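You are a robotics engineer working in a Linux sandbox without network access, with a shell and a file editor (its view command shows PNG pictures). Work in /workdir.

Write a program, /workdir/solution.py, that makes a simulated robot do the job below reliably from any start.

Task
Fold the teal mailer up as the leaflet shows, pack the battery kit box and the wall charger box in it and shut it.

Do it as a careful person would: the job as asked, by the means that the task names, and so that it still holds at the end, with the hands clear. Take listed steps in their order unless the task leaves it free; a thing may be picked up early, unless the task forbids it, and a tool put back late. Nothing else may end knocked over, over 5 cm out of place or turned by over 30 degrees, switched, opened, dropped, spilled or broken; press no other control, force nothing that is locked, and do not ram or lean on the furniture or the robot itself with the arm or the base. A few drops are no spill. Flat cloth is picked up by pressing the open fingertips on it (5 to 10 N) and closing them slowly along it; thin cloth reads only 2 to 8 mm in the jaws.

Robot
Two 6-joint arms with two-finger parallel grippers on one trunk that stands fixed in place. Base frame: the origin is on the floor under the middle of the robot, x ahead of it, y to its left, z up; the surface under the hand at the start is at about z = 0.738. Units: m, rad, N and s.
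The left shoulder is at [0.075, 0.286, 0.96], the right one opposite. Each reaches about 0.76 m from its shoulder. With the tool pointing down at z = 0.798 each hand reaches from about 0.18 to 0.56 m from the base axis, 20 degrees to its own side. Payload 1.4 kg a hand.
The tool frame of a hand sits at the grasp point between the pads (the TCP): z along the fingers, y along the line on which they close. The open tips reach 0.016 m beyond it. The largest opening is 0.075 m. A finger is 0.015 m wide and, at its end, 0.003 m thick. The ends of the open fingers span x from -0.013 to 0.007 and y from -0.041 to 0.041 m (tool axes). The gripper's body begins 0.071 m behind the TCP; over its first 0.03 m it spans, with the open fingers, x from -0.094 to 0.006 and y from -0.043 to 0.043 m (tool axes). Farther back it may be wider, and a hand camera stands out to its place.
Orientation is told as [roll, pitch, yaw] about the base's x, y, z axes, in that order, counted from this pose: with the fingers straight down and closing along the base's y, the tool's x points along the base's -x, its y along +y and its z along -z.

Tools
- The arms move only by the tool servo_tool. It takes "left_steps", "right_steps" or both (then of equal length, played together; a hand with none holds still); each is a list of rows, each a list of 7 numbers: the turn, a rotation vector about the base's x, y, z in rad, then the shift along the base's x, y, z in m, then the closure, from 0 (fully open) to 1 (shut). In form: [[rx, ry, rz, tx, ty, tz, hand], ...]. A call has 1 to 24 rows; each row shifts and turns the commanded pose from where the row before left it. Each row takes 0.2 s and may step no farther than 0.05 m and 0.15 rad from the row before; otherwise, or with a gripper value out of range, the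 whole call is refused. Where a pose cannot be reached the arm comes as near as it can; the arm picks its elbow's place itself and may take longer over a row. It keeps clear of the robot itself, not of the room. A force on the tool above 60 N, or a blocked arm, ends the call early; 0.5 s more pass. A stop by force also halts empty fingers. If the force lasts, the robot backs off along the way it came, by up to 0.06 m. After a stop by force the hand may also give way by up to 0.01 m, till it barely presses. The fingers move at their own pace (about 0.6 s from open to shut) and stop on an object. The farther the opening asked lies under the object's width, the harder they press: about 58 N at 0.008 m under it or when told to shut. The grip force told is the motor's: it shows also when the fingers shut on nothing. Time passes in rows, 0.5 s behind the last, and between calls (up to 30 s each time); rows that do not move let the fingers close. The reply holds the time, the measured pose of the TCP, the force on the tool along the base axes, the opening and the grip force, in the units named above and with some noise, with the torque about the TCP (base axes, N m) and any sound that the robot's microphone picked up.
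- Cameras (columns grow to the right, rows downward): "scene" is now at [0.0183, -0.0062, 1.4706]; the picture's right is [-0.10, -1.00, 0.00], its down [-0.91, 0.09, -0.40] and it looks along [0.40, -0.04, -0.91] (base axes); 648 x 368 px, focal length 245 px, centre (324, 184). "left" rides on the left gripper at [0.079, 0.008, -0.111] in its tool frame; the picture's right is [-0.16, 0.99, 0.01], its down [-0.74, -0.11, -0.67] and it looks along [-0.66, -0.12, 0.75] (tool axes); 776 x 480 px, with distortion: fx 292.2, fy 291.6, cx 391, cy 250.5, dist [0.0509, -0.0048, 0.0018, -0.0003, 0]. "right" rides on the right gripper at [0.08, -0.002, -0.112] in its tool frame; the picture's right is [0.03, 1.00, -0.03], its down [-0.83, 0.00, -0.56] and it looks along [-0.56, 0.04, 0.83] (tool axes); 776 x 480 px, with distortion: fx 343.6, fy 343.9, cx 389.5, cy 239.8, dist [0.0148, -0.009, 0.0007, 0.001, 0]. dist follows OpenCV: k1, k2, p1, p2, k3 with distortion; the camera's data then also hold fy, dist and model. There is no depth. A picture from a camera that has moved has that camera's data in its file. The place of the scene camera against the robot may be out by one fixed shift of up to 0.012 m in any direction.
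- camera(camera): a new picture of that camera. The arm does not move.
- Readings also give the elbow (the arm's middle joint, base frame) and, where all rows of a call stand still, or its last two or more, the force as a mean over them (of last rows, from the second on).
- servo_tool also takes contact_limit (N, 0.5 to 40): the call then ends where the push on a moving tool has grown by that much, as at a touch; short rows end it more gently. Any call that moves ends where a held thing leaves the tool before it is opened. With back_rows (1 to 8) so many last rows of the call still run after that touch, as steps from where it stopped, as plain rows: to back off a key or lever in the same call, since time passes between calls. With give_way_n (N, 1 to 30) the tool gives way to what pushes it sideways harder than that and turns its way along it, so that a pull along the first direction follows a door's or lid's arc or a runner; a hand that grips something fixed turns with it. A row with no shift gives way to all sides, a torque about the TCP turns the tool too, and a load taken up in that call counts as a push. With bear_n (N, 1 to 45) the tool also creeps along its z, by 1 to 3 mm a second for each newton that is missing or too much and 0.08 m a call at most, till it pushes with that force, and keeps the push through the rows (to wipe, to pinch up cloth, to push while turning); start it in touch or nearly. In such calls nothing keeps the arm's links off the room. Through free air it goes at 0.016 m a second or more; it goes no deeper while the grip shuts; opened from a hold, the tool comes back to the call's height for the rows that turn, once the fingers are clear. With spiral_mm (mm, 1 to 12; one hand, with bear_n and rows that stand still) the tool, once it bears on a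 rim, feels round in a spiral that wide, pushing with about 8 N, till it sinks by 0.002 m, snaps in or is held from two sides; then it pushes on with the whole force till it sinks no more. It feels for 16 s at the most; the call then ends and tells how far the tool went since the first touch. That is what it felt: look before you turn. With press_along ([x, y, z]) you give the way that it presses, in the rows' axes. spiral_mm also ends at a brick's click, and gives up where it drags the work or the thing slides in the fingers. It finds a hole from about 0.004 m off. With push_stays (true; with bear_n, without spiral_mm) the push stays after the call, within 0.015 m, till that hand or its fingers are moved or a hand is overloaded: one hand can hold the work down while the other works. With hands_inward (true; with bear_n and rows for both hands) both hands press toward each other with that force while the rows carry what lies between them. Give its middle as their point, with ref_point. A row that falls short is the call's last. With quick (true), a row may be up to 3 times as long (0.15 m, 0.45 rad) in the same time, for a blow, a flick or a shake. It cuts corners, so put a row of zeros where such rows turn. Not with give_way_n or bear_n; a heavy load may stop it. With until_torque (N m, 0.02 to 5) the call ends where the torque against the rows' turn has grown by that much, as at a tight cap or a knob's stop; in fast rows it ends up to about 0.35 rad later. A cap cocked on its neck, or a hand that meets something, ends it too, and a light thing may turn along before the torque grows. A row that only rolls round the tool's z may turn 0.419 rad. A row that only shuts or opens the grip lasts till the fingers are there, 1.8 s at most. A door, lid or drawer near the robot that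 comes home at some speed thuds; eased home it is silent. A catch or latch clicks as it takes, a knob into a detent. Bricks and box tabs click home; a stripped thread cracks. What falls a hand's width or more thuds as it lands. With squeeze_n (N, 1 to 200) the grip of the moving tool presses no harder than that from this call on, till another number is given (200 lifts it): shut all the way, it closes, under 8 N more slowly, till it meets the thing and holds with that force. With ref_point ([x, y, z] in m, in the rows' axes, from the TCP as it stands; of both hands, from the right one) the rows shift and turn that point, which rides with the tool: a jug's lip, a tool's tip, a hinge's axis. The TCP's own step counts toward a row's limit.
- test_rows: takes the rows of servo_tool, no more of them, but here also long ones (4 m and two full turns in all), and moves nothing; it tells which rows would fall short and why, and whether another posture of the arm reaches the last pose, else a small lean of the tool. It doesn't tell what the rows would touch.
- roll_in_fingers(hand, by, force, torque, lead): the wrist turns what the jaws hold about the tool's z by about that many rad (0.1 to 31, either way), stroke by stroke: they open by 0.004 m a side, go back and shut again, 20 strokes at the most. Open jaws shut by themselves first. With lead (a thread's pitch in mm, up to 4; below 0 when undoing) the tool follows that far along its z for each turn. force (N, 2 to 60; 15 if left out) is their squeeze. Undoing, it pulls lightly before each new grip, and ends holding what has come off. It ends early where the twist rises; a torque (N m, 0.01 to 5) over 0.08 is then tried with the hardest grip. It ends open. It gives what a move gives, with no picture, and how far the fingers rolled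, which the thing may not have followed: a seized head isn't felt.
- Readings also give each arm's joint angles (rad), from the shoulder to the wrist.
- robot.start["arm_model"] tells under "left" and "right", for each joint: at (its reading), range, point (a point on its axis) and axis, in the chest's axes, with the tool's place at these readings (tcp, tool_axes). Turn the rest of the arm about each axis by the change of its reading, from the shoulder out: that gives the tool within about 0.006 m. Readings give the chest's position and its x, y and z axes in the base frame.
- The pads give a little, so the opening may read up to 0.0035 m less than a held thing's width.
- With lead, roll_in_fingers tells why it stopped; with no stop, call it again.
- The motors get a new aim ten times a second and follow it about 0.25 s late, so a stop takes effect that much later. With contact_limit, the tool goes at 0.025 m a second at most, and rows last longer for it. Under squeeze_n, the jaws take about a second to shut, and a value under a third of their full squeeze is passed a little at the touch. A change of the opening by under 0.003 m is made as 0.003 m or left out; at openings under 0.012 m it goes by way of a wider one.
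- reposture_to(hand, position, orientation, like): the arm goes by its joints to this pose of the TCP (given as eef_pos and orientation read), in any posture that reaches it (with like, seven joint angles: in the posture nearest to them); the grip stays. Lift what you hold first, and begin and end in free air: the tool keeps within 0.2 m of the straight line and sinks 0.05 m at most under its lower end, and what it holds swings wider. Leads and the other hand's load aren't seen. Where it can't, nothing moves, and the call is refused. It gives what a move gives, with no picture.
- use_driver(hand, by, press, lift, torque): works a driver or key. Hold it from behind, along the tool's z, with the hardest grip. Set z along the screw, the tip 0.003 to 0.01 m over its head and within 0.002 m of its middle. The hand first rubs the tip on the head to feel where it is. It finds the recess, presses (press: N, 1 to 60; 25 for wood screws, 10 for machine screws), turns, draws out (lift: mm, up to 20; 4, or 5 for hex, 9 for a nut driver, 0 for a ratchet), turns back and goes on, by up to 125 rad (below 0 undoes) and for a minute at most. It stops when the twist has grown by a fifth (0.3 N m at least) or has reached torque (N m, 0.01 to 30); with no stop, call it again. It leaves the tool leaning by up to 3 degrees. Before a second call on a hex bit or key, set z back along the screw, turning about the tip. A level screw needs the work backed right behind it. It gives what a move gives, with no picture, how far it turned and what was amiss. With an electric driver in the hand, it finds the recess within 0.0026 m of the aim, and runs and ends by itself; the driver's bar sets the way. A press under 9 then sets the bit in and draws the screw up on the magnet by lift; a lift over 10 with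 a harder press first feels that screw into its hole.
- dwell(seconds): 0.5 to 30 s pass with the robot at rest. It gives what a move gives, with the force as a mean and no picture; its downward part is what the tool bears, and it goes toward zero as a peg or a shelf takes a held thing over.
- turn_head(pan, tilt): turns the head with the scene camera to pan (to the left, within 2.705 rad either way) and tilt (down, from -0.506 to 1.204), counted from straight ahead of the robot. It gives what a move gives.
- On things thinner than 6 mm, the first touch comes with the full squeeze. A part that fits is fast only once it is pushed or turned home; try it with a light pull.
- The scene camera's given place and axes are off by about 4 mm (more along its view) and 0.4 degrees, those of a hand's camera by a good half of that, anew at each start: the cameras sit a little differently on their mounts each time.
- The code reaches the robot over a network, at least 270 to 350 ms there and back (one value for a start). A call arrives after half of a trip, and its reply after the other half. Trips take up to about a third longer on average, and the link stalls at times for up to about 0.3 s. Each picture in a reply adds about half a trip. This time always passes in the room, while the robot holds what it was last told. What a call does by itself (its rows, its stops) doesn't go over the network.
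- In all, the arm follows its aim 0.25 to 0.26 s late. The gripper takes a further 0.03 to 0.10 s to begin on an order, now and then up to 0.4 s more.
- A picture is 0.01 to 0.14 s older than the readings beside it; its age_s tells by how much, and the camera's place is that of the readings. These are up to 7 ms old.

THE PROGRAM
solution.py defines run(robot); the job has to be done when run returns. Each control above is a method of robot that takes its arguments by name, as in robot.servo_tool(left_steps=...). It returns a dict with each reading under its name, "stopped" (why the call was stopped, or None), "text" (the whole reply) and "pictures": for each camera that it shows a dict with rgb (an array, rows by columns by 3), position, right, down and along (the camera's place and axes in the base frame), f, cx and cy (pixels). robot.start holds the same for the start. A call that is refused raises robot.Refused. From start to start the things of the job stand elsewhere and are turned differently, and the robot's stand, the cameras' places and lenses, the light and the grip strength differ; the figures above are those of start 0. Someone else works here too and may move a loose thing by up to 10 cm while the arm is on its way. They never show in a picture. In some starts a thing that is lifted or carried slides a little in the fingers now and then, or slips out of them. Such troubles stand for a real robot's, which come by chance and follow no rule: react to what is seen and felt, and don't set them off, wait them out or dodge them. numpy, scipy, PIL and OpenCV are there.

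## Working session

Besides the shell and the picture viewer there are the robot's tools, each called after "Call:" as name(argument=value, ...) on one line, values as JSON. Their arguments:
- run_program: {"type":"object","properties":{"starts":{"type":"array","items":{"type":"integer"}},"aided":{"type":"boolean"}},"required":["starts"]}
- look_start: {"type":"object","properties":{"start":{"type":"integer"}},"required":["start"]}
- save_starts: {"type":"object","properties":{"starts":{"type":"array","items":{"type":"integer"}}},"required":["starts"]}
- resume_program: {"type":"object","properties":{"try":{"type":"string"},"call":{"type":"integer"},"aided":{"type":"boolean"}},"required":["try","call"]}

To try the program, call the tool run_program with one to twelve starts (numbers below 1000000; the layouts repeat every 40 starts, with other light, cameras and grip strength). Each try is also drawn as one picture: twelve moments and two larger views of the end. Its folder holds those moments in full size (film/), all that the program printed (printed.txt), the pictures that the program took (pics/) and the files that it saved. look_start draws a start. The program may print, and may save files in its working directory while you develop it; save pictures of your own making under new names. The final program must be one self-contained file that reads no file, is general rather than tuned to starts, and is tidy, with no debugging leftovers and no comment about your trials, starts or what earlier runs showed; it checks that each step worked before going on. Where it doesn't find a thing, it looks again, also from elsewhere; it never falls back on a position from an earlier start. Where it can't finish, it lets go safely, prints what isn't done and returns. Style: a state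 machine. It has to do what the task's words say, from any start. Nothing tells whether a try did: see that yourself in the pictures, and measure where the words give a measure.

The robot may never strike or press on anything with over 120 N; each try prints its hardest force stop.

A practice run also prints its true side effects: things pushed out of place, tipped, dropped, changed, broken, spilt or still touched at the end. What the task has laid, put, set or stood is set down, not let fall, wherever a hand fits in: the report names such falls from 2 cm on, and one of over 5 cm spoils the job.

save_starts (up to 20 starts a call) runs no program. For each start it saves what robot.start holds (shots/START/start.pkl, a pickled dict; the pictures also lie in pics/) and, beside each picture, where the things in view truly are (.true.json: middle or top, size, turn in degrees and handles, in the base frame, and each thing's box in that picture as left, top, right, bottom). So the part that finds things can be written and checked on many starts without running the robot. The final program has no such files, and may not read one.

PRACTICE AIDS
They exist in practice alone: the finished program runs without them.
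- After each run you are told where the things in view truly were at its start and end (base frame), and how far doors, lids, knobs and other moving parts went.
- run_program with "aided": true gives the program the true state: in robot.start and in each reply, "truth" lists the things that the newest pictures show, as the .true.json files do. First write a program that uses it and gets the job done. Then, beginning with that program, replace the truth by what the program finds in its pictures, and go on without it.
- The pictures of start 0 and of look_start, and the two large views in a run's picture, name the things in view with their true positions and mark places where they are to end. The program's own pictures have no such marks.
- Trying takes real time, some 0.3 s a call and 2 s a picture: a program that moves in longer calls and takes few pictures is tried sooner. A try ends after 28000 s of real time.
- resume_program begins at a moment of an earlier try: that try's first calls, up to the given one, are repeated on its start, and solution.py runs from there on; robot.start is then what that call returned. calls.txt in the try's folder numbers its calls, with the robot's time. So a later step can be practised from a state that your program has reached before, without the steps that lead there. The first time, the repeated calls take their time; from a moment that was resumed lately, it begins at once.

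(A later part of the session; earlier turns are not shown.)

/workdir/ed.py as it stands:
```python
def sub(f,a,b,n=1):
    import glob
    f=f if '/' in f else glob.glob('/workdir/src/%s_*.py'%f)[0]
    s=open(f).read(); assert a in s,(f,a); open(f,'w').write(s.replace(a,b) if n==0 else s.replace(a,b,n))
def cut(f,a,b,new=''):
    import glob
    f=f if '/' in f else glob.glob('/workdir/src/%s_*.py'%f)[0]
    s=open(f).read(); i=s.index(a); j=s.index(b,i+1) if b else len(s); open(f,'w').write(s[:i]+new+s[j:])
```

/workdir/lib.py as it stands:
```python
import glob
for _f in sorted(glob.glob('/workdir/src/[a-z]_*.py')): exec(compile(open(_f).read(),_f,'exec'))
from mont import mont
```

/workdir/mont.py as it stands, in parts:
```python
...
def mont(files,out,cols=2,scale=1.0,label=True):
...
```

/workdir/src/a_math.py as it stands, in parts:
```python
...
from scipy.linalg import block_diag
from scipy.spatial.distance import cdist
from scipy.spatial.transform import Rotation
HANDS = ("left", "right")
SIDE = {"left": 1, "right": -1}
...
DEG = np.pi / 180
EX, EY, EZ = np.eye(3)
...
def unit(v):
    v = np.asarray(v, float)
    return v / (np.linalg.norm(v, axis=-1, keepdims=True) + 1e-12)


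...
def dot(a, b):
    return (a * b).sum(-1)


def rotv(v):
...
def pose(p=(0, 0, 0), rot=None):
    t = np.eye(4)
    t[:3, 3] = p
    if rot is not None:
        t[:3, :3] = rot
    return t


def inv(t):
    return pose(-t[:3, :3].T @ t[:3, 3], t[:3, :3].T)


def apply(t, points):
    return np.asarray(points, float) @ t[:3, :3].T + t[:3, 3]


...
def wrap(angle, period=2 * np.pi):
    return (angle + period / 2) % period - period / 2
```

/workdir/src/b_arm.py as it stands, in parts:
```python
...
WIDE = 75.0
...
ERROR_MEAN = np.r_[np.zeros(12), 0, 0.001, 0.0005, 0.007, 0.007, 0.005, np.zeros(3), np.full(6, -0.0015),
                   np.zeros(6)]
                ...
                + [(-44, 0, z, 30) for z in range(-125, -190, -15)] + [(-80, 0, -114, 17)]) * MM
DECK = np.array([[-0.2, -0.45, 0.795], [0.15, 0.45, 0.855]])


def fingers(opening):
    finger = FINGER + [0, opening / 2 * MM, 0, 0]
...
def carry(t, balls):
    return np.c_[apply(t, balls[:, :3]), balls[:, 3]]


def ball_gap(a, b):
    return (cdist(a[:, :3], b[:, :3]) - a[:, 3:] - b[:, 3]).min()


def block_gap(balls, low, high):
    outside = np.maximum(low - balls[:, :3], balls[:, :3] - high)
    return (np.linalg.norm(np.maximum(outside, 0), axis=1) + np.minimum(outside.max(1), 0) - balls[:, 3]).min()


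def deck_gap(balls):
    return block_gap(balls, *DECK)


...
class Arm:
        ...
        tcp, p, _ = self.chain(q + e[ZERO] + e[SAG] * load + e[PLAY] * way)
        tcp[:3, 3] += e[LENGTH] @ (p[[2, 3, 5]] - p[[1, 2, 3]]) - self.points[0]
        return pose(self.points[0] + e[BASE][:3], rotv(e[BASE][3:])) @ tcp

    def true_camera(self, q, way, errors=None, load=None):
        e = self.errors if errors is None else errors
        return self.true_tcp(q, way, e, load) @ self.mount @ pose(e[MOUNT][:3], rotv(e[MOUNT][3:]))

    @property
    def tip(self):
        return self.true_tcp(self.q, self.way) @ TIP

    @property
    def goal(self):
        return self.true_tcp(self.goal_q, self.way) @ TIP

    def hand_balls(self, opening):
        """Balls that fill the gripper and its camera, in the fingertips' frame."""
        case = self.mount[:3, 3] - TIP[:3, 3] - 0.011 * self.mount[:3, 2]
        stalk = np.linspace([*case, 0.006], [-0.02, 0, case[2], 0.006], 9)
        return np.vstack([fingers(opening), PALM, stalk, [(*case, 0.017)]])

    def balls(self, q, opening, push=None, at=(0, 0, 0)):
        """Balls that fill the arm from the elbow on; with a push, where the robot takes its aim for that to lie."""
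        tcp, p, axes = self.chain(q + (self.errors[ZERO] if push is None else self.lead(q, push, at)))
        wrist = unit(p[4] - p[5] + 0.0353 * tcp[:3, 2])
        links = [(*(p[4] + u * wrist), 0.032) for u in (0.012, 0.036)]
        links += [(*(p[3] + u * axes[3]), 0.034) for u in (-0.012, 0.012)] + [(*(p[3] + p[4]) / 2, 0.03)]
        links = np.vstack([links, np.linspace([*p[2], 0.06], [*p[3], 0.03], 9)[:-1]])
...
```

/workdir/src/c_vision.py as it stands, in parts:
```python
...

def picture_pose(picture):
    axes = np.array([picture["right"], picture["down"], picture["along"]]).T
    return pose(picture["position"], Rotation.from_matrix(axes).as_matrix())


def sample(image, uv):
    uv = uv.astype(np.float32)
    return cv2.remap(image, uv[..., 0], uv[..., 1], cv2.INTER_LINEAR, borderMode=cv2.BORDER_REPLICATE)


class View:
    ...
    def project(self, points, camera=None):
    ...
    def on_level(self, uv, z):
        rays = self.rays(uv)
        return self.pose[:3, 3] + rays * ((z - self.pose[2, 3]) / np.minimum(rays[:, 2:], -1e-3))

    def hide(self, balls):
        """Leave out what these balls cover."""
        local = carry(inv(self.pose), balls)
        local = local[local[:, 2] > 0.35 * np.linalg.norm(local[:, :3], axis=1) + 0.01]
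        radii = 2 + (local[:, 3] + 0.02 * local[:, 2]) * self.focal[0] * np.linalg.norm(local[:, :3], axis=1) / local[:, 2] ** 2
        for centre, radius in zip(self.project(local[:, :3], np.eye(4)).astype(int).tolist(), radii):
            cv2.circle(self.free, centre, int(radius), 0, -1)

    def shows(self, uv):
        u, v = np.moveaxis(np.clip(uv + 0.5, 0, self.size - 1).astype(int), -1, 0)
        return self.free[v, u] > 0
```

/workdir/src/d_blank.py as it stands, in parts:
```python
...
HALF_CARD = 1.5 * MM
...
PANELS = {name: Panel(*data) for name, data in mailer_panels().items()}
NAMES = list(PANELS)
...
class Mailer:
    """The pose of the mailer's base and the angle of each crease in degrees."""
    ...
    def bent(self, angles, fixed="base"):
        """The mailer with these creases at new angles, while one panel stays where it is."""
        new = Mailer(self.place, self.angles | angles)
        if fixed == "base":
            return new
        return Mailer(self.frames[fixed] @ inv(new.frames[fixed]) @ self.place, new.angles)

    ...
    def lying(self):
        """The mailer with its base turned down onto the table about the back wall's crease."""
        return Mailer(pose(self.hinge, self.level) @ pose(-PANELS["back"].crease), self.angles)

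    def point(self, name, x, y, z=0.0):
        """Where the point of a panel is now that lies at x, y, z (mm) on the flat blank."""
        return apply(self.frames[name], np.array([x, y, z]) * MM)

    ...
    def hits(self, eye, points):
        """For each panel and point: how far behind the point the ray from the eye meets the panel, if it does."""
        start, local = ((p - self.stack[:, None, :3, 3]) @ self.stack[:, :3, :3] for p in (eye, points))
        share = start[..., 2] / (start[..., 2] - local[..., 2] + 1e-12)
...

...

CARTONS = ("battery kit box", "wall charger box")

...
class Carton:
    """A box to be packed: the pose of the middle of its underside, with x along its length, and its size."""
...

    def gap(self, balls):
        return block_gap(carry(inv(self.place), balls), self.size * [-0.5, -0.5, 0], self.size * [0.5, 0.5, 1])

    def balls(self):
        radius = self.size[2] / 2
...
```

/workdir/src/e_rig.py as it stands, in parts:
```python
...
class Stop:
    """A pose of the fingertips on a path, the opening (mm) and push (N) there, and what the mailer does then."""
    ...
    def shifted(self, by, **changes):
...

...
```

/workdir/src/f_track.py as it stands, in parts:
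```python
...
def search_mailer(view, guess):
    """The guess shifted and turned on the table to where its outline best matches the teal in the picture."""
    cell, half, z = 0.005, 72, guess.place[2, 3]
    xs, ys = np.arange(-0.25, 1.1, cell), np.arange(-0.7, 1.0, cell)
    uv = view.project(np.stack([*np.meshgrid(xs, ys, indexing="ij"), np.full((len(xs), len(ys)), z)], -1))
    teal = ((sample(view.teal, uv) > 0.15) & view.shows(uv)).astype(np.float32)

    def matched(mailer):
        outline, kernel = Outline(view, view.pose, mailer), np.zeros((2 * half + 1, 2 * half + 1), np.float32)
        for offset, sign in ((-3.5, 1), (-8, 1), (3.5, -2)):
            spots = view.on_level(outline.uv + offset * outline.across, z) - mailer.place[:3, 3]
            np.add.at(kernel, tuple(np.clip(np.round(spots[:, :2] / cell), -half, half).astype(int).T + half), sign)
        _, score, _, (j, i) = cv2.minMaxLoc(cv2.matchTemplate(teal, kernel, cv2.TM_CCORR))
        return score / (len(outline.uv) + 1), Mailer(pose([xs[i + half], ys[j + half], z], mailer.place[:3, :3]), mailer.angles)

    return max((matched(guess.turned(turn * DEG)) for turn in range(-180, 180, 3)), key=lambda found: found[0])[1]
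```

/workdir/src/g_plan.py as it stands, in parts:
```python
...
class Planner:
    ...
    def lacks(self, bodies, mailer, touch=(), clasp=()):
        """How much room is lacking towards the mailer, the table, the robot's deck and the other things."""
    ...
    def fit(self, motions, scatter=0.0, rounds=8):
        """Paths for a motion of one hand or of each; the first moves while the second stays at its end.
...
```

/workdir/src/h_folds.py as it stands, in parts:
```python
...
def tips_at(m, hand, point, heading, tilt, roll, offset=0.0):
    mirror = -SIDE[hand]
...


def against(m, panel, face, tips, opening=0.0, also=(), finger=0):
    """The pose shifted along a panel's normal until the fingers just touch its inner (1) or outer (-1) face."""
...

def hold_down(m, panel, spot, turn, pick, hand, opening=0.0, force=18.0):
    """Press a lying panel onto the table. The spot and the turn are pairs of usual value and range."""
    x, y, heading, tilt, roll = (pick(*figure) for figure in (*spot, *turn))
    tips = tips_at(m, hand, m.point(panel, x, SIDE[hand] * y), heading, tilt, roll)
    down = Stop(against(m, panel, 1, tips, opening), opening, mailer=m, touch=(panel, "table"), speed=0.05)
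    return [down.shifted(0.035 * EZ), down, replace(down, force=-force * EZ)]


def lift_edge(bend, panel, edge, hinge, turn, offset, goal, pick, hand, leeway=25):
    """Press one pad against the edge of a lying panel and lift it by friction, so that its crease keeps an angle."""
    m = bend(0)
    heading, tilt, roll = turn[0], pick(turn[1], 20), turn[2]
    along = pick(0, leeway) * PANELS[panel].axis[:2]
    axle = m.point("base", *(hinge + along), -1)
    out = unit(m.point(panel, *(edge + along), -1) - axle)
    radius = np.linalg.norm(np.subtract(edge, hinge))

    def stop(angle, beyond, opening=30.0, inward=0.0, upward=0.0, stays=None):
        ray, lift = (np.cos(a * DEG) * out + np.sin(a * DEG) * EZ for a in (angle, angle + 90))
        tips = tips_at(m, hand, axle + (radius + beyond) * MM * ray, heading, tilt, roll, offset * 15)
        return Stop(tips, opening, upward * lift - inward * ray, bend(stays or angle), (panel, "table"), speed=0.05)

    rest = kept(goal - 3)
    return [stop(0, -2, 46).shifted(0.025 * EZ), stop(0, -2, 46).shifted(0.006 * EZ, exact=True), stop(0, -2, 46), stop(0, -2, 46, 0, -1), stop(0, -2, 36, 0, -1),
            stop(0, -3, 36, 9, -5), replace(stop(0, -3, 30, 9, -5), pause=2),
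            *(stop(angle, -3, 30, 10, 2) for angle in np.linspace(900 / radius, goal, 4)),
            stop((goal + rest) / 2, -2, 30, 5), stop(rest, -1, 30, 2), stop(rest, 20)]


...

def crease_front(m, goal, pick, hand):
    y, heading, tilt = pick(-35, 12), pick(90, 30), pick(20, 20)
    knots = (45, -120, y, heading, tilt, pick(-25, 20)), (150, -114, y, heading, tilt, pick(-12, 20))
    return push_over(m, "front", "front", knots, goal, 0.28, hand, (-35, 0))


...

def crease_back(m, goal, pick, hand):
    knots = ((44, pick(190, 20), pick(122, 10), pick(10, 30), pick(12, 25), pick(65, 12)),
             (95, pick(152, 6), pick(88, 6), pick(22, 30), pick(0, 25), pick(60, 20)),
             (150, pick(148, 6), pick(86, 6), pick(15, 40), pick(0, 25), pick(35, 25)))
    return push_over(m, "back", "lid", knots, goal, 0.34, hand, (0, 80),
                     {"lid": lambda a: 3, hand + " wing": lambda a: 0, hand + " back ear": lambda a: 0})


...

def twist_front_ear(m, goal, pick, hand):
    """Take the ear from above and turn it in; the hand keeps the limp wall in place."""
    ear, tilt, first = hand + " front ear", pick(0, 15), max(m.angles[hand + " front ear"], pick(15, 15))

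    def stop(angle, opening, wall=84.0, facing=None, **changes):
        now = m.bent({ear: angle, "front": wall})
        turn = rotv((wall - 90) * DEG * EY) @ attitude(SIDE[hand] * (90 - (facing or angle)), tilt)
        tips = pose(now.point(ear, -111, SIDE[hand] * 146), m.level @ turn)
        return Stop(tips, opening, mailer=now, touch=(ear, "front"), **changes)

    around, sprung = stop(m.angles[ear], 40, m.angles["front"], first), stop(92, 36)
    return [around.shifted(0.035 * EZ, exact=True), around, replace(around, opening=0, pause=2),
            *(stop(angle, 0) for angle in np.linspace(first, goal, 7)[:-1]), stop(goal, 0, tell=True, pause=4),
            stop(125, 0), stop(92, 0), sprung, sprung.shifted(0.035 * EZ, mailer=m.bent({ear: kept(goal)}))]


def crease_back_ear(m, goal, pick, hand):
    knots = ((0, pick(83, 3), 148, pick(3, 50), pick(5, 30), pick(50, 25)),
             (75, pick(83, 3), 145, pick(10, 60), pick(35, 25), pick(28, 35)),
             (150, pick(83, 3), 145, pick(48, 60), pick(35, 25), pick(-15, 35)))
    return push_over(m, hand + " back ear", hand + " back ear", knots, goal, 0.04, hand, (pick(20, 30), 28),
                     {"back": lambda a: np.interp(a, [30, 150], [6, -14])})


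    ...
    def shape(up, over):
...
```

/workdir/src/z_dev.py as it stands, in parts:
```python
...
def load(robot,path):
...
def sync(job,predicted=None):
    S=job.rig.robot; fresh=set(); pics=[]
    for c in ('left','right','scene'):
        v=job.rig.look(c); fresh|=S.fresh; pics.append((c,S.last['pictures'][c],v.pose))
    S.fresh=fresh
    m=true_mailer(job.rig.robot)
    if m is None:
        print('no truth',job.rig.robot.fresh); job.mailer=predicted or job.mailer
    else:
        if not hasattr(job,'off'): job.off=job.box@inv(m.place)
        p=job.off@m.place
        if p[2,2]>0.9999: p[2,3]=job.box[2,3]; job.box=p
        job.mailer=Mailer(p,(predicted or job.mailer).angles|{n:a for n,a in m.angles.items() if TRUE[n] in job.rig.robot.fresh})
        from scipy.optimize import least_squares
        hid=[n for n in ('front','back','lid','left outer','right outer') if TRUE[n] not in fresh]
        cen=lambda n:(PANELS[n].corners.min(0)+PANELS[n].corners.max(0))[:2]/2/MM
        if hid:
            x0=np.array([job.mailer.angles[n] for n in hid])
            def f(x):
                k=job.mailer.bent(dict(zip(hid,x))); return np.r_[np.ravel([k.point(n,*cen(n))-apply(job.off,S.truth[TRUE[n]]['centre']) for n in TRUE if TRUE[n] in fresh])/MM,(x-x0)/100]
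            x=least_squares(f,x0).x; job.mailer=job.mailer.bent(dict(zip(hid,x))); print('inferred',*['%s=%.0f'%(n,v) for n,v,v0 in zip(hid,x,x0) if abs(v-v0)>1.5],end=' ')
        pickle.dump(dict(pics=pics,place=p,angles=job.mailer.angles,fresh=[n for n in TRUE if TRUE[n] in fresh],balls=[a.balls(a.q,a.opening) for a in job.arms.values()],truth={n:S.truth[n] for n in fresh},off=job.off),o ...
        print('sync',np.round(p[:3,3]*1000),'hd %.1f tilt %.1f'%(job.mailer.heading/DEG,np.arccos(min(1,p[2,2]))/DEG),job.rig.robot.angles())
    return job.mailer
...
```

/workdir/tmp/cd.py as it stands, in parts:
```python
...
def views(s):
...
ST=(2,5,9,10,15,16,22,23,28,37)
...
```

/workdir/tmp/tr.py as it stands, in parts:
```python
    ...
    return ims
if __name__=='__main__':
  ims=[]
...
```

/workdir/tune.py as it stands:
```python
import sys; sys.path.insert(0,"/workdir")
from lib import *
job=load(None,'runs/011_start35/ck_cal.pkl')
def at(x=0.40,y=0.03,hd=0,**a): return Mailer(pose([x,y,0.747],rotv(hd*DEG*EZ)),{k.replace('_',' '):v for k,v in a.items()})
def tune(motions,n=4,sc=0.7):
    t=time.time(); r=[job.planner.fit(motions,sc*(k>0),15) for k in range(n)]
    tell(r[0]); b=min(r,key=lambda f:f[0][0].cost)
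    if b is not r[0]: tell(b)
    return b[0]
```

View /workdir/tmp/m.png

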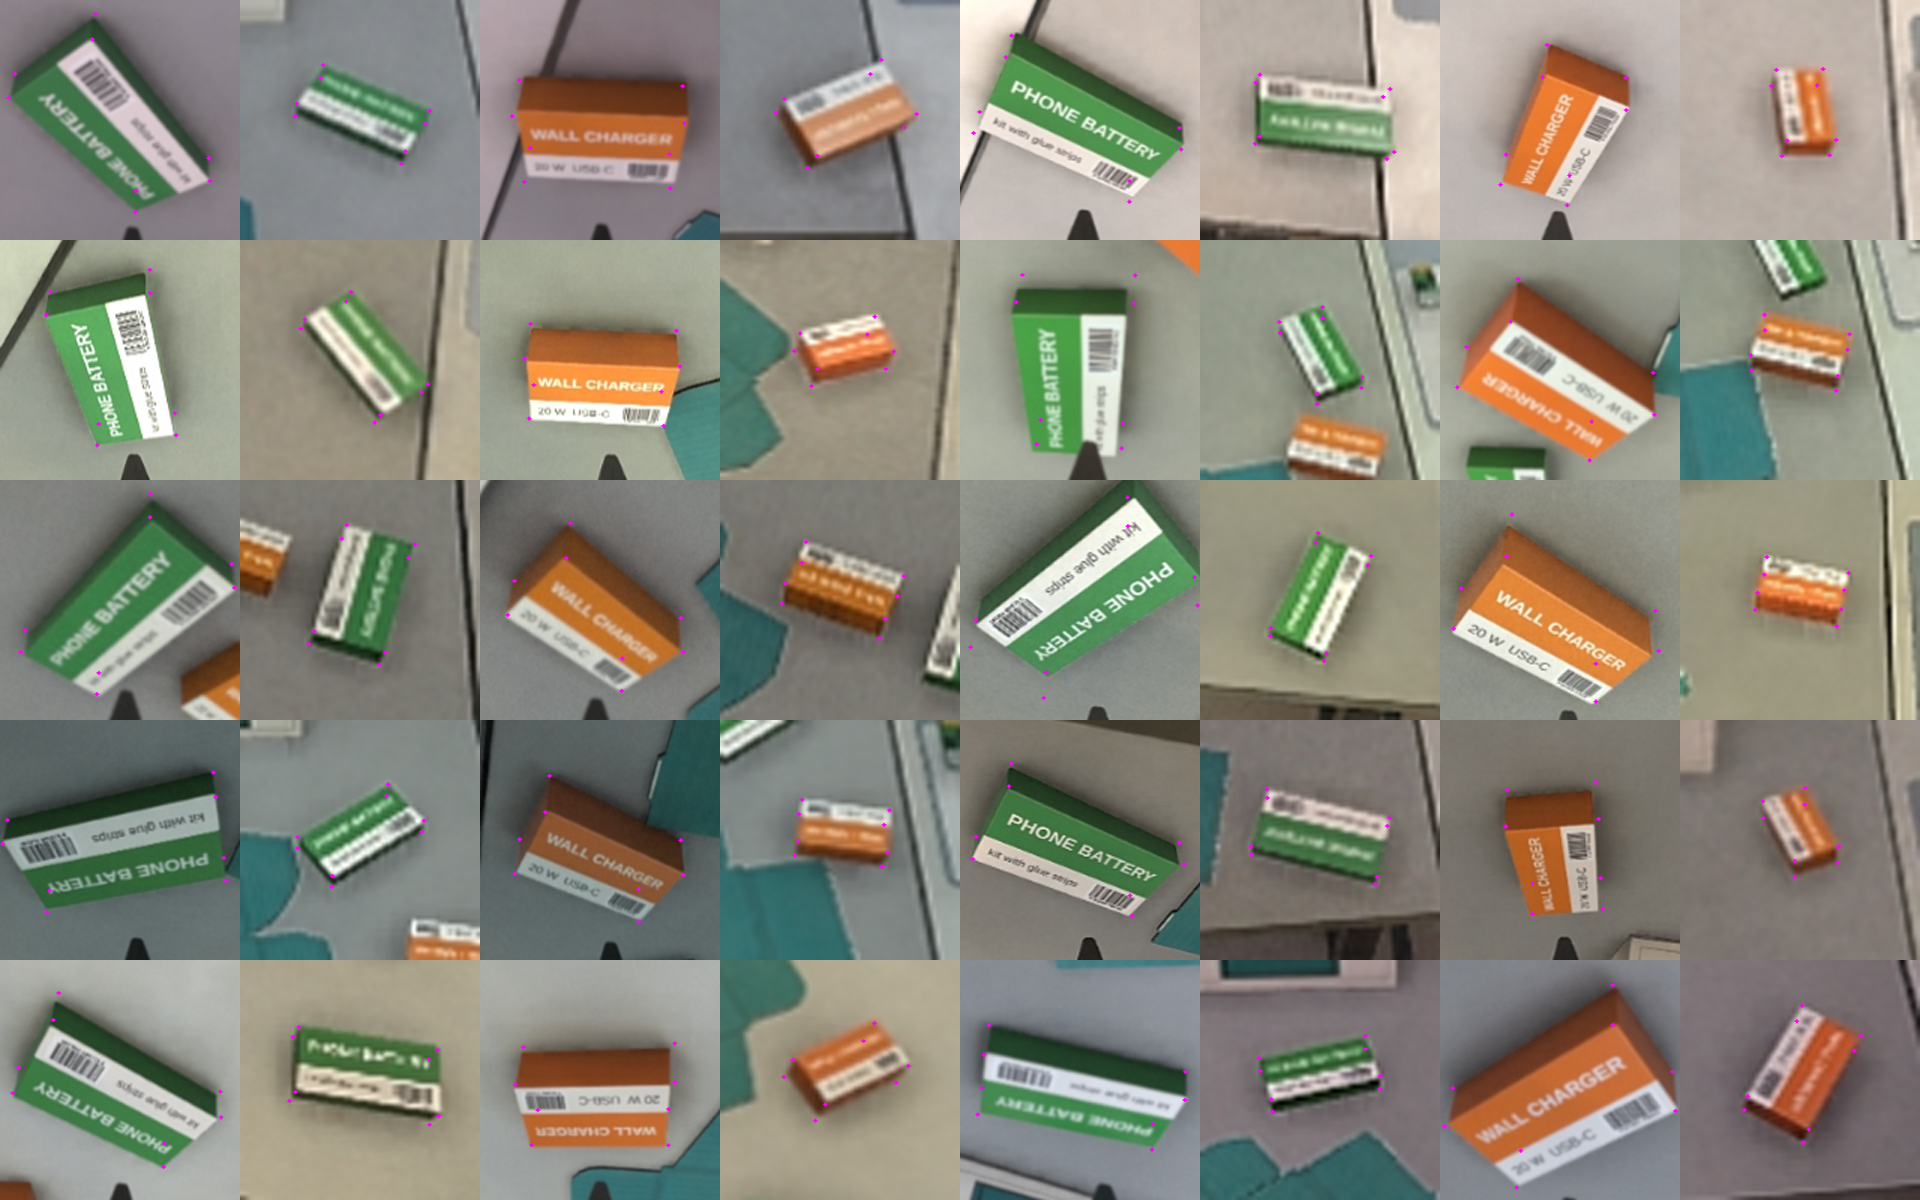

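```bash
cd /workdir && mkdir -p old/v3 && cp src/*.py old/v3/ && python3 - <<'E'
from ed import *
cut('h','def hold_down','def lift_edge','''def hold_down(m, hand, panel, x, y, turn, opening=0.0, force=18.0):
    """Press a lying panel onto the table."""
    tips = tips_at(m, hand, m.point(panel, x, SIDE[hand] * y), *turn)
    down = Stop(against(m, panel, 1, tips, opening), opening, mailer=m, touch=(panel, "table"), speed=0.05)
    return [down.shifted(0.035 * EZ), down, replace(down, force=-force * EZ)]


def hold_back(m, pick, hand):
    return hold_down(m, hand, "back", pick(95, 8), pick(45, 40), (pick(45, 50), pick(15, 25), 0), 60, 22)


def hold_base(m, pick, hand):
    return hold_down(m, hand, "base", pick(10, 20), pick(0, 60), (pick(60, 60), pick(25, 20), pick(-10, 30)))


def flatten_base(m, pick, hand):
    return hold_down(m.lying(), hand, "base", pick(15, 20), pick(30, 40), (pick(90, 60), pick(35, 13), pick(0, 20)))


def hold_base_rear(m, pick, hand):
    return hold_down(m, hand, "base", pick(30, 20), pick(50, 50), (pick(70, 60), pick(35, 13), pick(-10, 20)))


def hold_inside(m, pick, hand):
    return hold_down(m, hand, "base", pick(-12, 25), pick(35, 30), (pick(45, 60), pick(26, 20), pick(12, 30)))


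def hold_side(m, pick, hand):
    return hold_down(m, hand, hand + " inner", pick(0, 15), pick(200, 10), (pick(85, 30), pick(35, 12), 0), WIDE, 28)


''')
sub('h','def crease_front(m, goal, pick, hand):','def crease_front(m, pick, hand, goal=155):')
sub('h','def crease_back(m, goal, pick, hand):','def crease_back(m, pick, hand, goal=155):')
sub('h','def twist_front_ear(m, goal, pick, hand):','def twist_front_ear(m, pick, hand, goal=158):')
sub('h','def crease_back_ear(m, goal, pick, hand):','def crease_back_ear(m, pick, hand, goal=155):')
sub('b','''DECK = np.array([[-0.2, -0.45, 0.795], [0.15, 0.45, 0.855]])
''','''DECK = np.array([[-0.2, -0.45, 0.795], [0.15, 0.45, 0.855]])
POSTS = np.array([(0.06, y, z, 0.06) for y in (-0.3, 0.3) for z in (0.87, 0.92, 0.97)]
                 + [(0, 0, z, 0.05) for z in np.arange(0.9, 1.5, 0.05)])
''')
sub('b','    return block_gap(balls, *DECK)','    return min(block_gap(balls, *DECK), ball_gap(balls[::2], POSTS))')
E
cat > tmp/feas.py <<'E'
import sys,os; os.environ['OMP_NUM_THREADS']='1'; os.environ['OPENBLAS_NUM_THREADS']='1'
exec(open('/workdir/tune.py').read())
for a in job.arms.values(): a.errors=ERROR_MEAN.copy(); a.goal_q=a.rest
job.planner.table=0.7385
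def at(x,y,hd,a): return Mailer(pose([x,y,0.74],rotv(hd*DEG*EZ)),a)
both=lambda **k:{s+' '+n.replace('_',' '):v for s in HANDS for n,v in k.items()}
W=dict(front=86,back=86); E=W|both(front_ear=85,back_ear=85); S=dict(front=90,back=90)|both(front_ear=90,back_ear=90,outer=90,top=92,inner=88)
OPS=[(tip_base,hold_back,{}),(raise_front,flatten_base,None),(raise_back,hold_base,dict(front=44,back=20)),(crease_back,hold_side,dict(front=44,back=44)),(crease_front,hold_base_rear,dict(front=44,back=85)),
(crease_back_ear,hold_side,W),(twist_front_ear,hold_side,W|both(back_ear=85)),(stand_back,hold_side,E|dict(back=76)),(lift_side,hold_inside,E),(fold_side,hold_inside,E|both(inner=14)),
(twist_wing,hold_wall,S),(twist_flap,hold_wall,S|both(wing=56)),(lead_wings,lead_wings,S|both(wing=56)|dict(flap=51)),(tuck_flap,hold_rim,S|both(wing=88)|dict(flap=51,lid=42))]
if __name__=='__main__':
    G=[(x,y,hd) for x in (0.40,0.35,0.30,0.45) for y in (-0.2,-0.1,0,0.1,0.2) for hd in (-30,-15,0,15,30)]
    k=int(sys.argv[1]); R={}
    for g in G[k::2]:
        for w,h,a in OPS:
            m=at(*g,a) if a is not None else at(*g,{}).bent({'back':9},'back')
            p,l=job.planner.fit({'right':partial(w,m),'left':partial(h,m)})
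            R[g,w.__name__]=(l,p[0].cost,[q.lacks.max(0) for q in p],p[0].between.max())
        pickle.dump(R,open('/workdir/tmp/feas%d.pkl'%k,'wb'))
E
(nohup nice python3 tmp/feas.py 0 > tmp/f0.log 2>&1 &); (nohup nice python3 tmp/feas.py 1 > tmp/f1.log 2>&1 &); sleep 45; cat tmp/f0.log; ls -la tmp/feas*.pkl
python3 -c "
import pickle
T=pickle.load(open('tmp/truth.pkl','rb'))
for s in range(40):
    t=T[s] if isinstance(T[s],dict) else {x['name']:x for x in T[s]}
    print(s,*['%s %.2f,%.2f/%d t%d'%(n[0],*t[n]['centre'][:2],(t[n]['yaw']+90+180)%360-180 if n[0]=='t' else (t[n]['yaw']+90)%180-90,t[n]['tilt']) for n in ('teal mailer','battery kit box','wall charger box') if n in t],end=' | ' if s%2==0 else '\n')
" | sed 's/ t0//g'
```

```text
-rw-r--r-- 1 agent agent 6270 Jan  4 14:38 tmp/feas0.pkl
-rw-r--r-- 1 agent agent 6270 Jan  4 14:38 tmp/feas1.pkl
0 t 0.32,0.12/-32 b 0.34,-0.15/-85 w 0.27,-0.27/-31 | 1 t 0.41,0.21/-42 b 0.57,-0.13/49 w 0.42,-0.13/73
2 t 0.40,0.15/6 b 0.64,-0.10/65 w 0.33,-0.21/-62 | 3 t 0.42,0.12/-41 b 0.32,-0.15/-22 w 0.50,-0.21/-34
4 t 0.39,0.13/5 b 0.32,-0.21/74 w 0.58,-0.09/21 | 5 t 0.39,0.24/2 b 0.30,-0.19/89 w 0.55,-0.14/7
6 t 0.40,0.19/-5 b 0.56,-0.07/-26 w 0.36,-0.14/38 | 7 t 0.44,0.15/19 b 0.62,-0.10/77 w 0.40,-0.14/1
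8 t 0.42,0.22/-13 b 0.30,-0.07/81 w 0.52,-0.10/-1 | 9 t 0.45,0.16/-43 b 0.36,-0.18/38 w 0.61,-0.17/-68
10 t 0.31,0.29/18 b 0.57,0.05/29 w 0.45,0.03/80 | 11 t 0.38,0.04/-3 b 0.28,-0.31/77 w 0.59,-0.28/-14
12 t 0.38,0.17/6 b 0.60,-0.06/44 w 0.30,-0.10/-15 | 13 t 0.40,0.17/5 b 0.40,-0.15/66 w 0.50,-0.14/4
14 t 0.32,0.16/23 b 0.34,-0.14/-65 w 0.60,-0.10/63 | 15 t 0.37,0.14/-10 b 0.58,-0.19/-15 w 0.61,-0.09/71
16 t 0.42,0.28/33 b 0.35,-0.05/-21 w 0.62,-0.07/81 | 17 t 0.35,0.32/-6 b 0.42,-0.04/43 w 0.60,0.08/45
18 t 0.28,0.16/-11 b 0.29,-0.17/-74 w 0.40,-0.11/-41 | 19 t 0.29,0.16/-20 b 0.52,-0.09/-6 w 0.44,-0.17/2
20 t 0.35,0.31/-9 b 0.37,-0.04/-73 w 0.55,0.08/68 | 21 t 0.42,0.17/10 b 0.62,-0.13/44 w 0.44,-0.17/89
22 t 0.30,0.15/17 b 0.58,-0.00/-49 w 0.45,-0.09/87 | 23 t 0.32,0.34/0 b 0.31,-0.00/82 w 0.64,0.06/29
24 t 0.42,0.19/-8 b 0.29,-0.15/74 w 0.57,-0.08/5 | 25 t 0.39,0.06/-7 b 0.36,-0.29/70 w 0.47,-0.20/-23
26 t 0.43,0.15/17 b 0.32,-0.10/-11 w 0.49,-0.21/53 | 27 t 0.34,0.15/3 b 0.52,-0.10/-78 w 0.35,-0.16/53
28 t 0.49,0.11/-63 b 0.33,-0.20/86 w 0.48,-0.24/-58 | 29 t 0.39,0.16/-11 b 0.33,-0.16/60 w 0.49,-0.18/85
30 t 0.46,0.14/30 b 0.45,-0.10/37 w 0.63,-0.12/-81 | 31 t 0.39,0.17/-7 b 0.52,-0.11/0 w 0.30,-0.14/29
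32 t 0.43,0.16/-10 b 0.59,-0.11/-18 w 0.45,-0.16/73 | 33 t 0.42,0.07/-39 b 0.37,-0.21/-2 w 0.51,-0.26/77
34 t 0.37,0.25/7 b 0.38,-0.09/-13 w 0.58,-0.03/41 | 35 t 0.41,0.03/-3 b 0.62,-0.22/20 w 0.40,-0.26/-17
36 t 0.38,0.03/-8 b 0.30,-0.26/18 w 0.56,-0.25/-41 | 37 t 0.38,0.20/44 b 0.65,0.11/-69 w 0.38,-0.10/-26
38 t 0.35,0.16/7 b 0.32,-0.20/-27 w 0.55,-0.18/-43 | 39 t 0.30,0.17/2 b 0.57,-0.06/25 w 0.41,-0.14/76
```

```bash
cd /workdir && python3 - <<'E'
from ed import *
sub('a','from scipy.spatial.distance','from scipy.optimize import least_squares\nfrom scipy.spatial.distance')
sub('d','CARTONS = ("battery kit box", "wall charger box")','CARTONS = {"battery kit box": (0.104, 0.052, 0.018), "wall charger box": (0.082, 0.046, 0.026)}')
sub('d','''    def gap(self, balls):
        return block_gap(carry(inv(self.place)''','''    @property
    def heading(self):
        return np.arctan2(self.place[1, 0], self.place[0, 0])

    def points(self, shares):
        return apply(self.place, np.multiply(shares, self.size))

    def facing(self, heading):
        """The same box with its x turned end for end if that is nearer to the heading."""
        return replace(self, place=self.place @ pose(rot=rotv(np.pi * (np.cos(self.heading - heading) < 0) * EZ)))

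    def gap(self, balls):
        return block_gap(carry(inv(self.place)''')
sub('a','def inv(t):','''def flat_pose(x, y, z, heading):
    return pose((x, y, z), rotv(heading * EZ))


def inv(t):''')
E
cat > src/f_ucarton.py <<'E'


# ---------------------------------------------------------------- finding the two boxes

def tint(view, name):
    """How much of a box's own colour, green or orange, each pixel has."""
    r, g, b = np.moveaxis(view.image, 2, 0)
    return np.maximum(g - np.maximum(r, b) if "battery" in name else np.minimum(r - g, 3 * (g - b)), 0)


SQUARE = np.array([(-0.5, -0.5), (0.5, -0.5), (0.5, 0.5), (-0.5, 0.5)])
COLOURED_TOP = [(x, max(y, -0.08), 1) for x, y in SQUARE]
WHITE_TOP = [(x, min(y, -0.08), 1) for x, y in SQUARE]
FLANKS = [[(*a, 0), (*b, 0), (*b, 1), (*a, 1)] for a, b in zip(SQUARE, np.roll(SQUARE, -1, 0))]


def fit_carton(view, guess, mailer):
    """Fit a box, coloured but for a white strip along its top, to the picture. Gives it and the share left unexplained."""
    frame = view.project(replace(guess, size=guess.size + [0.05, 0.05, 0]).points(FLANKS)).reshape(-1, 2)
    low, high = np.clip([frame.min(0), frame.max(0)], 0, view.size - 1)
    stride = max(1, np.sqrt(np.prod(high - low) / 2500))
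    uv = np.stack(np.meshgrid(*map(np.arange, low, high + 1, [stride] * 2)), -1).reshape(-1, 2)
    spots = view.on_level(uv, guess.place[2, 3] + guess.size[2])
    uv = uv[view.shows(uv) & (mailer.hits(view.pose[:3, 3], spots).min(0) > 0)]
    if len(uv) < 100:
        return guess, 1.0
    colour, light = (sample(image, uv[None])[0] for image in (tint(view, guess.name), view.light))
    strong = colour > 0.22 * (light + 20)
    if strong.sum() < 25:
        return guess, 1.0
    level = np.percentile(colour[strong], 60)
    colour = np.clip((colour / level - 0.1) / 0.75, 0, 1)
    bright = np.clip((light / np.percentile(light, 60) - 1.04) / 0.15, 0, 1) * (1 - colour)

    def carton(x):
        return Carton(guess.name, flat_pose(*x[:2], guess.place[2, 3], x[2]), x[3:])

    def misfit(x):
        corners = view.project(carton(x).points([COLOURED_TOP, WHITE_TOP, *FLANKS]))
        inward = unit(np.roll(corners, -1, 1) - corners)[..., ::-1] * [1, -1]
        facing = dot(inward[:, 0], corners[:, 2] - corners[:, 0]) > 0
        inside = np.clip(0.5 + (inward @ uv.T - dot(inward, corners)[..., None]) / (1.5 + 0.7 * stride), 0, 1)
        top, white, *flanks = np.maximum(inside[:, :2] + inside[:, 2:] - 1, 0).prod(1) * facing[:, None]
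        flank = sum(flanks)
        shade = np.clip(flank @ (colour - top) / (flank @ flank + 1), 0.2, 1)
        return np.r_[colour - top - shade * flank, 0.5 * (bright - white * (white @ bright) / (white @ white + 1)),
                     (x[3:] / guess.size - 1) / [0.05, 0.05, 0.03]]

    starts = [np.r_[guess.points([0, y, 0])[:2], guess.heading + turn, guess.size] for y, turn in ((0, 0), (0.2, np.pi))]
    best = min((least_squares(misfit, x, x_scale=[1, 1, 20, 1, 1, 1], diff_step=None, ftol=1e-3, max_nfev=25) for x in starts),
               key=lambda fit: fit.cost)
    return carton(best.x), (best.fun[:len(uv)] ** 2).sum() / (colour @ colour)


def search_carton(view, name, mailer, table):
    """The box of this name in the picture, or None."""
    size = np.array(CARTONS[name])
    mask = (tint(view, name) > 0.22 * (view.light + 20)).astype(np.uint8) * view.free
    found = []
    for blob in cv2.findContours(cv2.morphologyEx(mask, cv2.MORPH_CLOSE, np.ones((5, 5))), cv2.RETR_EXTERNAL,
                                 cv2.CHAIN_APPROX_SIMPLE)[0]:
        (x, y), sides, turn = cv2.minAreaRect(view.on_level(blob, table + size[2])[:, :2].astype(np.float32))
        if 0.25 < np.prod(sides) / np.prod(size[:2]) < 2.5 and 0.1 < x < 0.85 and abs(y) < 0.7:
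            guess = Carton(name, flat_pose(x, y, table, (turn + 90 * (sides[0] < sides[1])) * DEG), size)
            carton, misfit = fit_carton(view, guess, mailer)
            found.append((misfit + 2 * (np.log(carton.size / size) ** 2).sum(), carton))
    misfit, carton = min(found, key=lambda pair: pair[0], default=(1, None))
    print("misfit %.2f" % misfit, end=" ")
    return carton if misfit < 0.4 else None
E
cat > tmp/ct.py <<'E'
exec(open('tmp/cd.py').read())
def err(c,t):
    if c is None: return 'NONE'
    d=inv(t.place)@c.place; return '%5.1f %5.1f %4.1f|%s'%(*d[:2,3]*1000,wrap(c.heading-t.heading,np.pi)/DEG,' '.join('%2.0f'%v for v in (c.size-t.size)*1000))
for s in ST:
    d,V,C=views(s); m=Mailer(d['place'])
    for k,n in enumerate(CARTONS):
        print(s,n[0],end=' '); t=time.time()
        for v in (V[0],V[4+k]):
            c=search_carton(v,n,m,m.place[2,3]-HALF_CARD); print(err(c,C[n]),end='    ')
        print('%.2f'%(time.time()-t))
E
python3 tmp/ct.py
```

```text
2 b misfit 0.03   1.9  -1.2  0.3|-0  0 -0    misfit 0.10   1.1  -0.9  0.3|-1 -1 -0    0.09
2 w misfit 0.03  -0.9  -0.1 -0.1|-0  0 -1    misfit 0.02   2.1   1.5  0.0| 0 -0 -1    0.27
5 b misfit 0.03   1.5  -1.2  0.2|-3 -0 -0    misfit 0.05   0.3   2.1  0.0|-2  1 -0    0.08
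5 w misfit 0.09  -0.6  -1.3 -1.4| 4  4 -0    misfit 0.03   1.6  -2.2 -0.2|-0  2 -0    0.30
9 b misfit 0.02   0.4   2.0  0.7| 2  2 -0    misfit 0.07  -1.2   0.3  0.5| 2  2 -0    0.10
9 w misfit 0.03  -4.1  -4.5  0.6| 4  4 -1    misfit 0.32   0.3  11.2  0.7|-1  8 -1    0.35
10 b misfit 0.03   0.8  -1.3 -0.2| 6  5 -0    misfit 0.04  -6.7   2.0 -0.6| 4  3 -0    0.10
10 w misfit 0.05   0.2   1.0  0.0| 2  2 -2    misfit 0.03  -1.2   0.7 -0.1| 1  1 -2    0.21
15 b misfit 0.02   2.6  -1.9  0.2| 2  2  1    misfit 0.06   0.5  -2.4  0.4|-1  0  1    0.08
15 w misfit 0.01  -0.1  -2.6  0.5| 2  1  1    misfit 0.03  -0.3  -2.2  0.3| 0  1  1    0.21
16 b misfit 0.01  -0.9  -0.2  0.3| 3  2 -1    misfit 0.09  -9.6  -8.1  0.2|-2 -2 -1    0.11
16 w misfit 0.02   0.9  -1.8  0.3| 2  0 -1    misfit 0.03   1.3  -5.9 -0.1|-0  0 -1    0.24
22 b misfit 0.06  -0.4  -2.3  0.5|-0  0  0    misfit 0.07  -0.6  -3.3  0.1|-1 -2 -0    0.07
22 w misfit 0.02  -0.6  -2.0 -0.3| 2  1 -0    misfit 0.04   0.5  -0.3 -0.2|-0  1 -0    0.19
23 b misfit 0.01  -0.5  -1.8 -0.5|-1 -1 -0    misfit 0.06  -0.6  -3.2 -0.3|-1  0 -0    0.22
23 w misfit 0.10  -1.0  -1.7 -0.5|-0  1  1    misfit 0.03  -3.4   1.0  0.8|-3  1  1    0.27
28 b misfit 0.04   0.9   2.4  0.8| 1  1 -1    misfit 0.06  -0.9   2.8  0.8| 1 -0 -1    0.07
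28 w misfit 0.06   4.0   1.5  1.2| 4  4 -1    misfit 0.03   1.7   3.4  0.2| 0  1 -1    0.40
37 b misfit 0.02  -0.9  -2.7  0.3| 1  2  1    misfit 0.08  -0.6  -3.1  0.2|-0  1  1    0.12
37 w misfit 0.05   1.8  -1.6 -0.5|-0  1  1    misfit 0.06   1.9  -0.3 -0.4|-3 -2  1    0.25
```

```bash
cd /workdir && python3 - <<'E'
from ed import *
sub('src/f_ucarton.py','''for y, turn in ((0, 0), (0.2, np.pi))]''','''
              for y, turn in ((0, 0), (-0.2, 0), (0, np.pi), (0.2, np.pi))]''')
sub('src/f_ucarton.py','guess.size] \n','guess.size]\n')
sub('src/f_ucarton.py',' diff_step=None,','')
E
cat > tmp/tm.py <<'E'
exec(open('tmp/cd.py').read())
ims=[]
for s in ST[:9]:
    d,V,C=views(s); v=V[0]
    L=np.log(cv2.GaussianBlur(v.image,(0,0),0.6)+15)
    g=np.hypot(cv2.Sobel(L,-1,1,0),cv2.Sobel(L,-1,0,1)).max(2)/8
    im=v.rgb[...,::-1].copy(); im[g>0.012]=(0,255,255); im[g>0.02]=(0,0,255)
    ims.append(im[40:300])
mont(ims,'tmp/m.png',3,1)
E
python3 tmp/tm.py
```

```text
(no output)
```

View /workdir/tmp/m.png

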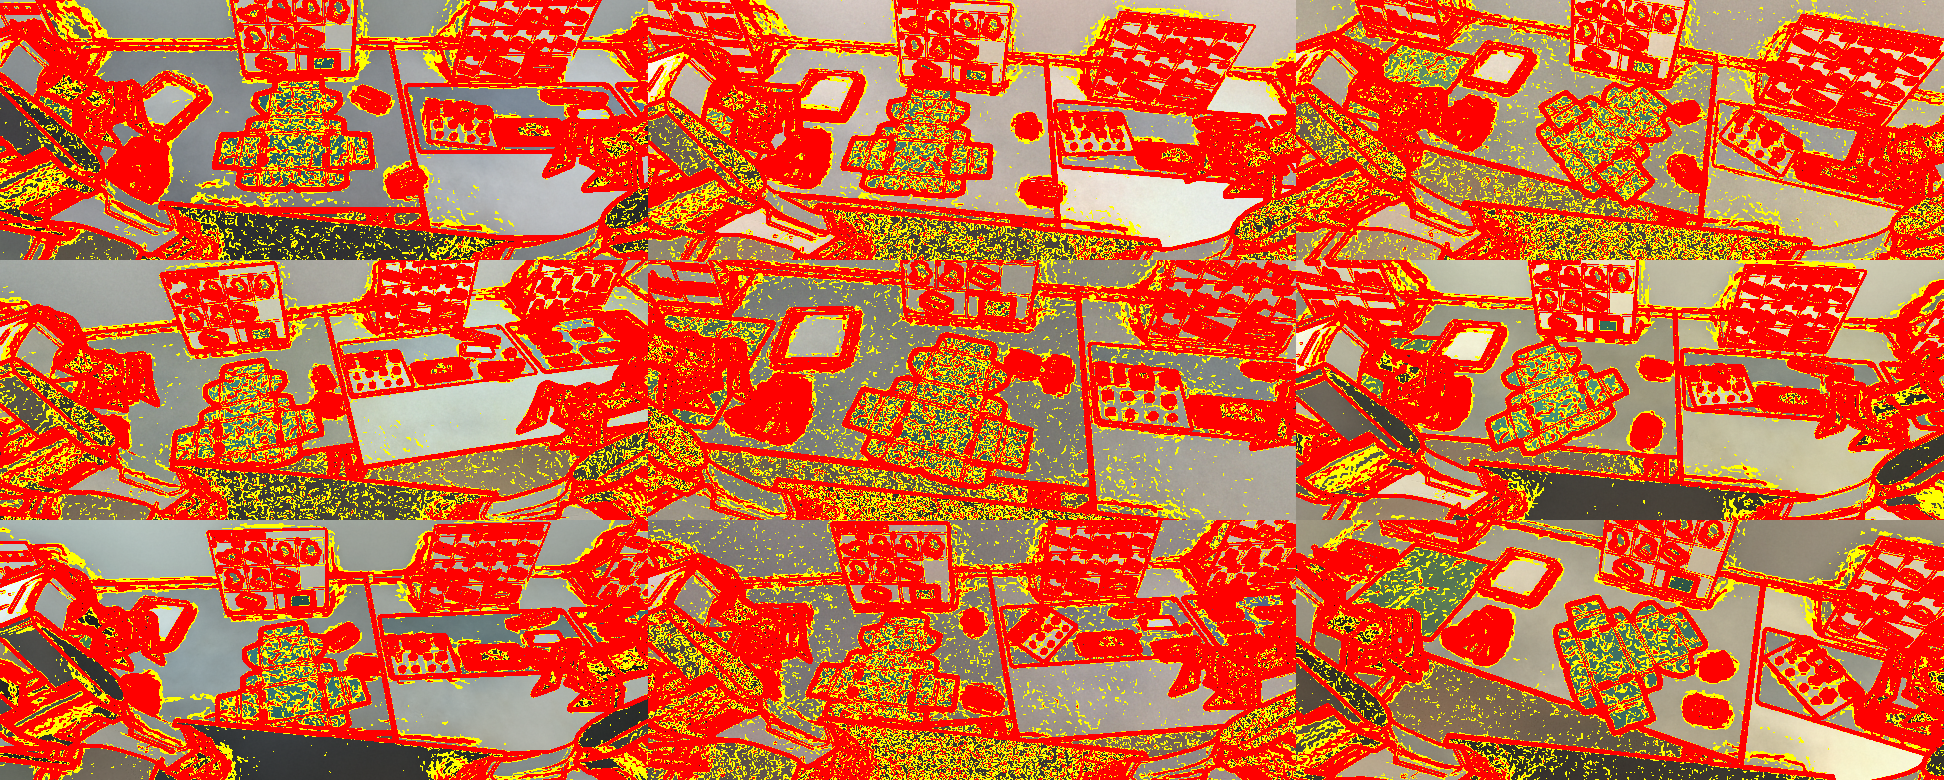

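```bash
cd /workdir && python3 - <<'E'
from ed import *
sub('c','def picture_pose','''CELL = 0.005
GRID = np.stack(np.meshgrid(np.arange(-0.25, 1.1, CELL), np.arange(-0.8, 1.0, CELL), indexing="ij"), -1)


def picture_pose''')
sub('c','    def hide(self','''    def from_above(self, image, z):
        """An image of this view laid out on the grid at a height; what doesn't show is nought."""
        uv = self.project(np.insert(GRID, 2, z, -1))
        return sample(image.astype(np.float32), uv) * self.shows(uv)

    def hide(self''')
cut('src/f_track.py','    cell, half, z =','    def matched','''    half, z = 72, guess.place[2, 3]
    teal = (view.from_above(view.teal, z) > 0.15).astype(np.float32)

''')
sub('src/f_track.py','/ cell)','/ CELL)')
sub('src/f_track.py','[xs[i + half], ys[j + half], z]','[*GRID[i + half, j + half], z]')
E
cat > src/f_vtable.py <<'E'


# ---------------------------------------------------------------- the table

def on_grid(points):
    return (np.asarray(points)[..., :2] - GRID[0, 0])[..., ::-1] / CELL


def distance_to(mask):
    """For each cell of the grid, how far outside the mask it lies in m; below nought inside."""
    outside, inside = (cv2.distanceTransform(part.astype(np.uint8), cv2.DIST_L2, 5) for part in (~mask, mask))
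    return np.clip(outside - inside, -200, 200) * CELL


def hull(corners):
    mask = np.zeros(GRID.shape[:2], np.uint8)
    return cv2.fillConvexPoly(mask, cv2.convexHull(np.round(on_grid(corners)).astype(np.int32)), 1) > 0


class Table:
    """What the head's camera shows round the flat blank, as distances: to the table's rim, the leaflet, other things."""

    def __init__(self, view, mailer, cartons):
        self.z = z = mailer.place[2, 3] - HALF_CARD
        shades = np.log(cv2.GaussianBlur(view.image, (0, 0), 0.6) + 15)
        slope = np.hypot(cv2.Sobel(shades, -1, 1, 0), cv2.Sobel(shades, -1, 0, 1)).max(2) / 8
        smooth = distance_to(view.from_above(cv2.medianBlur(slope, 3) < 0.02, z) > 0.5) < -0.007
        light, teal = view.from_above(view.light, z), view.from_above(view.teal, z)
        warmth = view.from_above(shades[..., 0] - shades[..., 2], z)
        blank = distance_to(np.any([hull(apply(mailer.frames[name], PANELS[name].corners)) for name in NAMES], 0))
        known = np.min([blank] + [distance_to(hull(view.on_level(view.project(carton.points(FLANKS)), z)))
                                  for carton in cartons], 0)
        beside = smooth & (blank > 0) & (blank < 0.07)
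        count, labels = cv2.connectedComponents((smooth & (known > 0)).astype(np.uint8))
        patches = [patch for patch in (labels == k for k in range(1, count))
                   if patch.sum() > 200 and np.median(light[patch]) > 0.8 * np.median(light[beside])
                   and abs(np.median(warmth[patch]) - np.median(warmth[beside])) < 0.15]
        own = np.any([patch for patch in patches if (patch & beside).any()] + [beside & (blank < 0)], 0)
        tops = [hull(GRID[patch]) for patch in (own, *patches) if patch.any()]
        bare = distance_to(np.any(patches + [known < 0.012], 0))
        support = distance_to(np.any(tops, 0)) - 0.015
        self.rim = -distance_to(np.maximum.accumulate(distance_to(support < 0.02) < -0.02, 0))
        busy = distance_to(distance_to((bare > 0.015) & (self.rim > 0)) < -0.013) < 0.013
        self.leaflet = distance_to(busy & (distance_to((teal > 0.25) & (blank > 0.02) & (blank < 0.3) & (self.rim > 0.2)) < 0.13))
        self.things = distance_to(busy)
        self.plain = np.minimum(distance_to(bare > 0.012), self.rim)

    def gap(self, balls):
        uv = on_grid(balls)[None]
        return min((np.hypot(np.maximum(sample(distance, uv)[0], 0), np.maximum(balls[:, 2] - self.z - height, 0))
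                    - balls[:, 3]).min() for distance, height in ((self.things, 0.02), (self.leaflet, 0.28)))
E
cat > tmp/tm.py <<'E'
exec(open('tmp/cd.py').read())
def pic(v,T,ms=(),cs=()):
    im=np.dstack([v.from_above(v.rgb[...,k],T.z) for k in (2,1,0)]).astype(np.uint8); Z=2
    im=cv2.resize(im,None,fx=Z,fy=Z)
    for f,col in ((T.rim>0,(255,0,0)),(T.things<0,(0,255,255)),(T.leaflet<0,(0,0,255)),(T.plain>0.05,(0,255,0))):
        cv2.drawContours(im,[c*Z for c in cv2.findContours(f.astype(np.uint8),cv2.RETR_LIST,1)[0]],-1,col)
    for m in ms:
        for n in NAMES: cv2.polylines(im,[(on_grid(apply(m.frames[n],PANELS[n].corners))*Z).astype(np.int32)],True,(255,0,255))
    for c in cs: cv2.polylines(im,[(on_grid(c.points(np.insert(SQUARE,2,0,1)))*Z).astype(np.int32)],True,(255,255,0))
    return im[70*Z:240*Z,20*Z:300*Z][::-1,::-1]
if __name__=='__main__' and 'NOPIC' not in globals():
  ims=[]
  for s in ST[:9]:
    d,V,C=views(s); v=V[0]; t=time.time(); T=Table(v,Mailer(d['place']),C.values())
    ims.append(pic(v,T))
  print(time.time()-t)
  mont(ims,'tmp/m.png',3,1)
E
python3 tmp/tm.py
```

```text
0.052071571350097656
```

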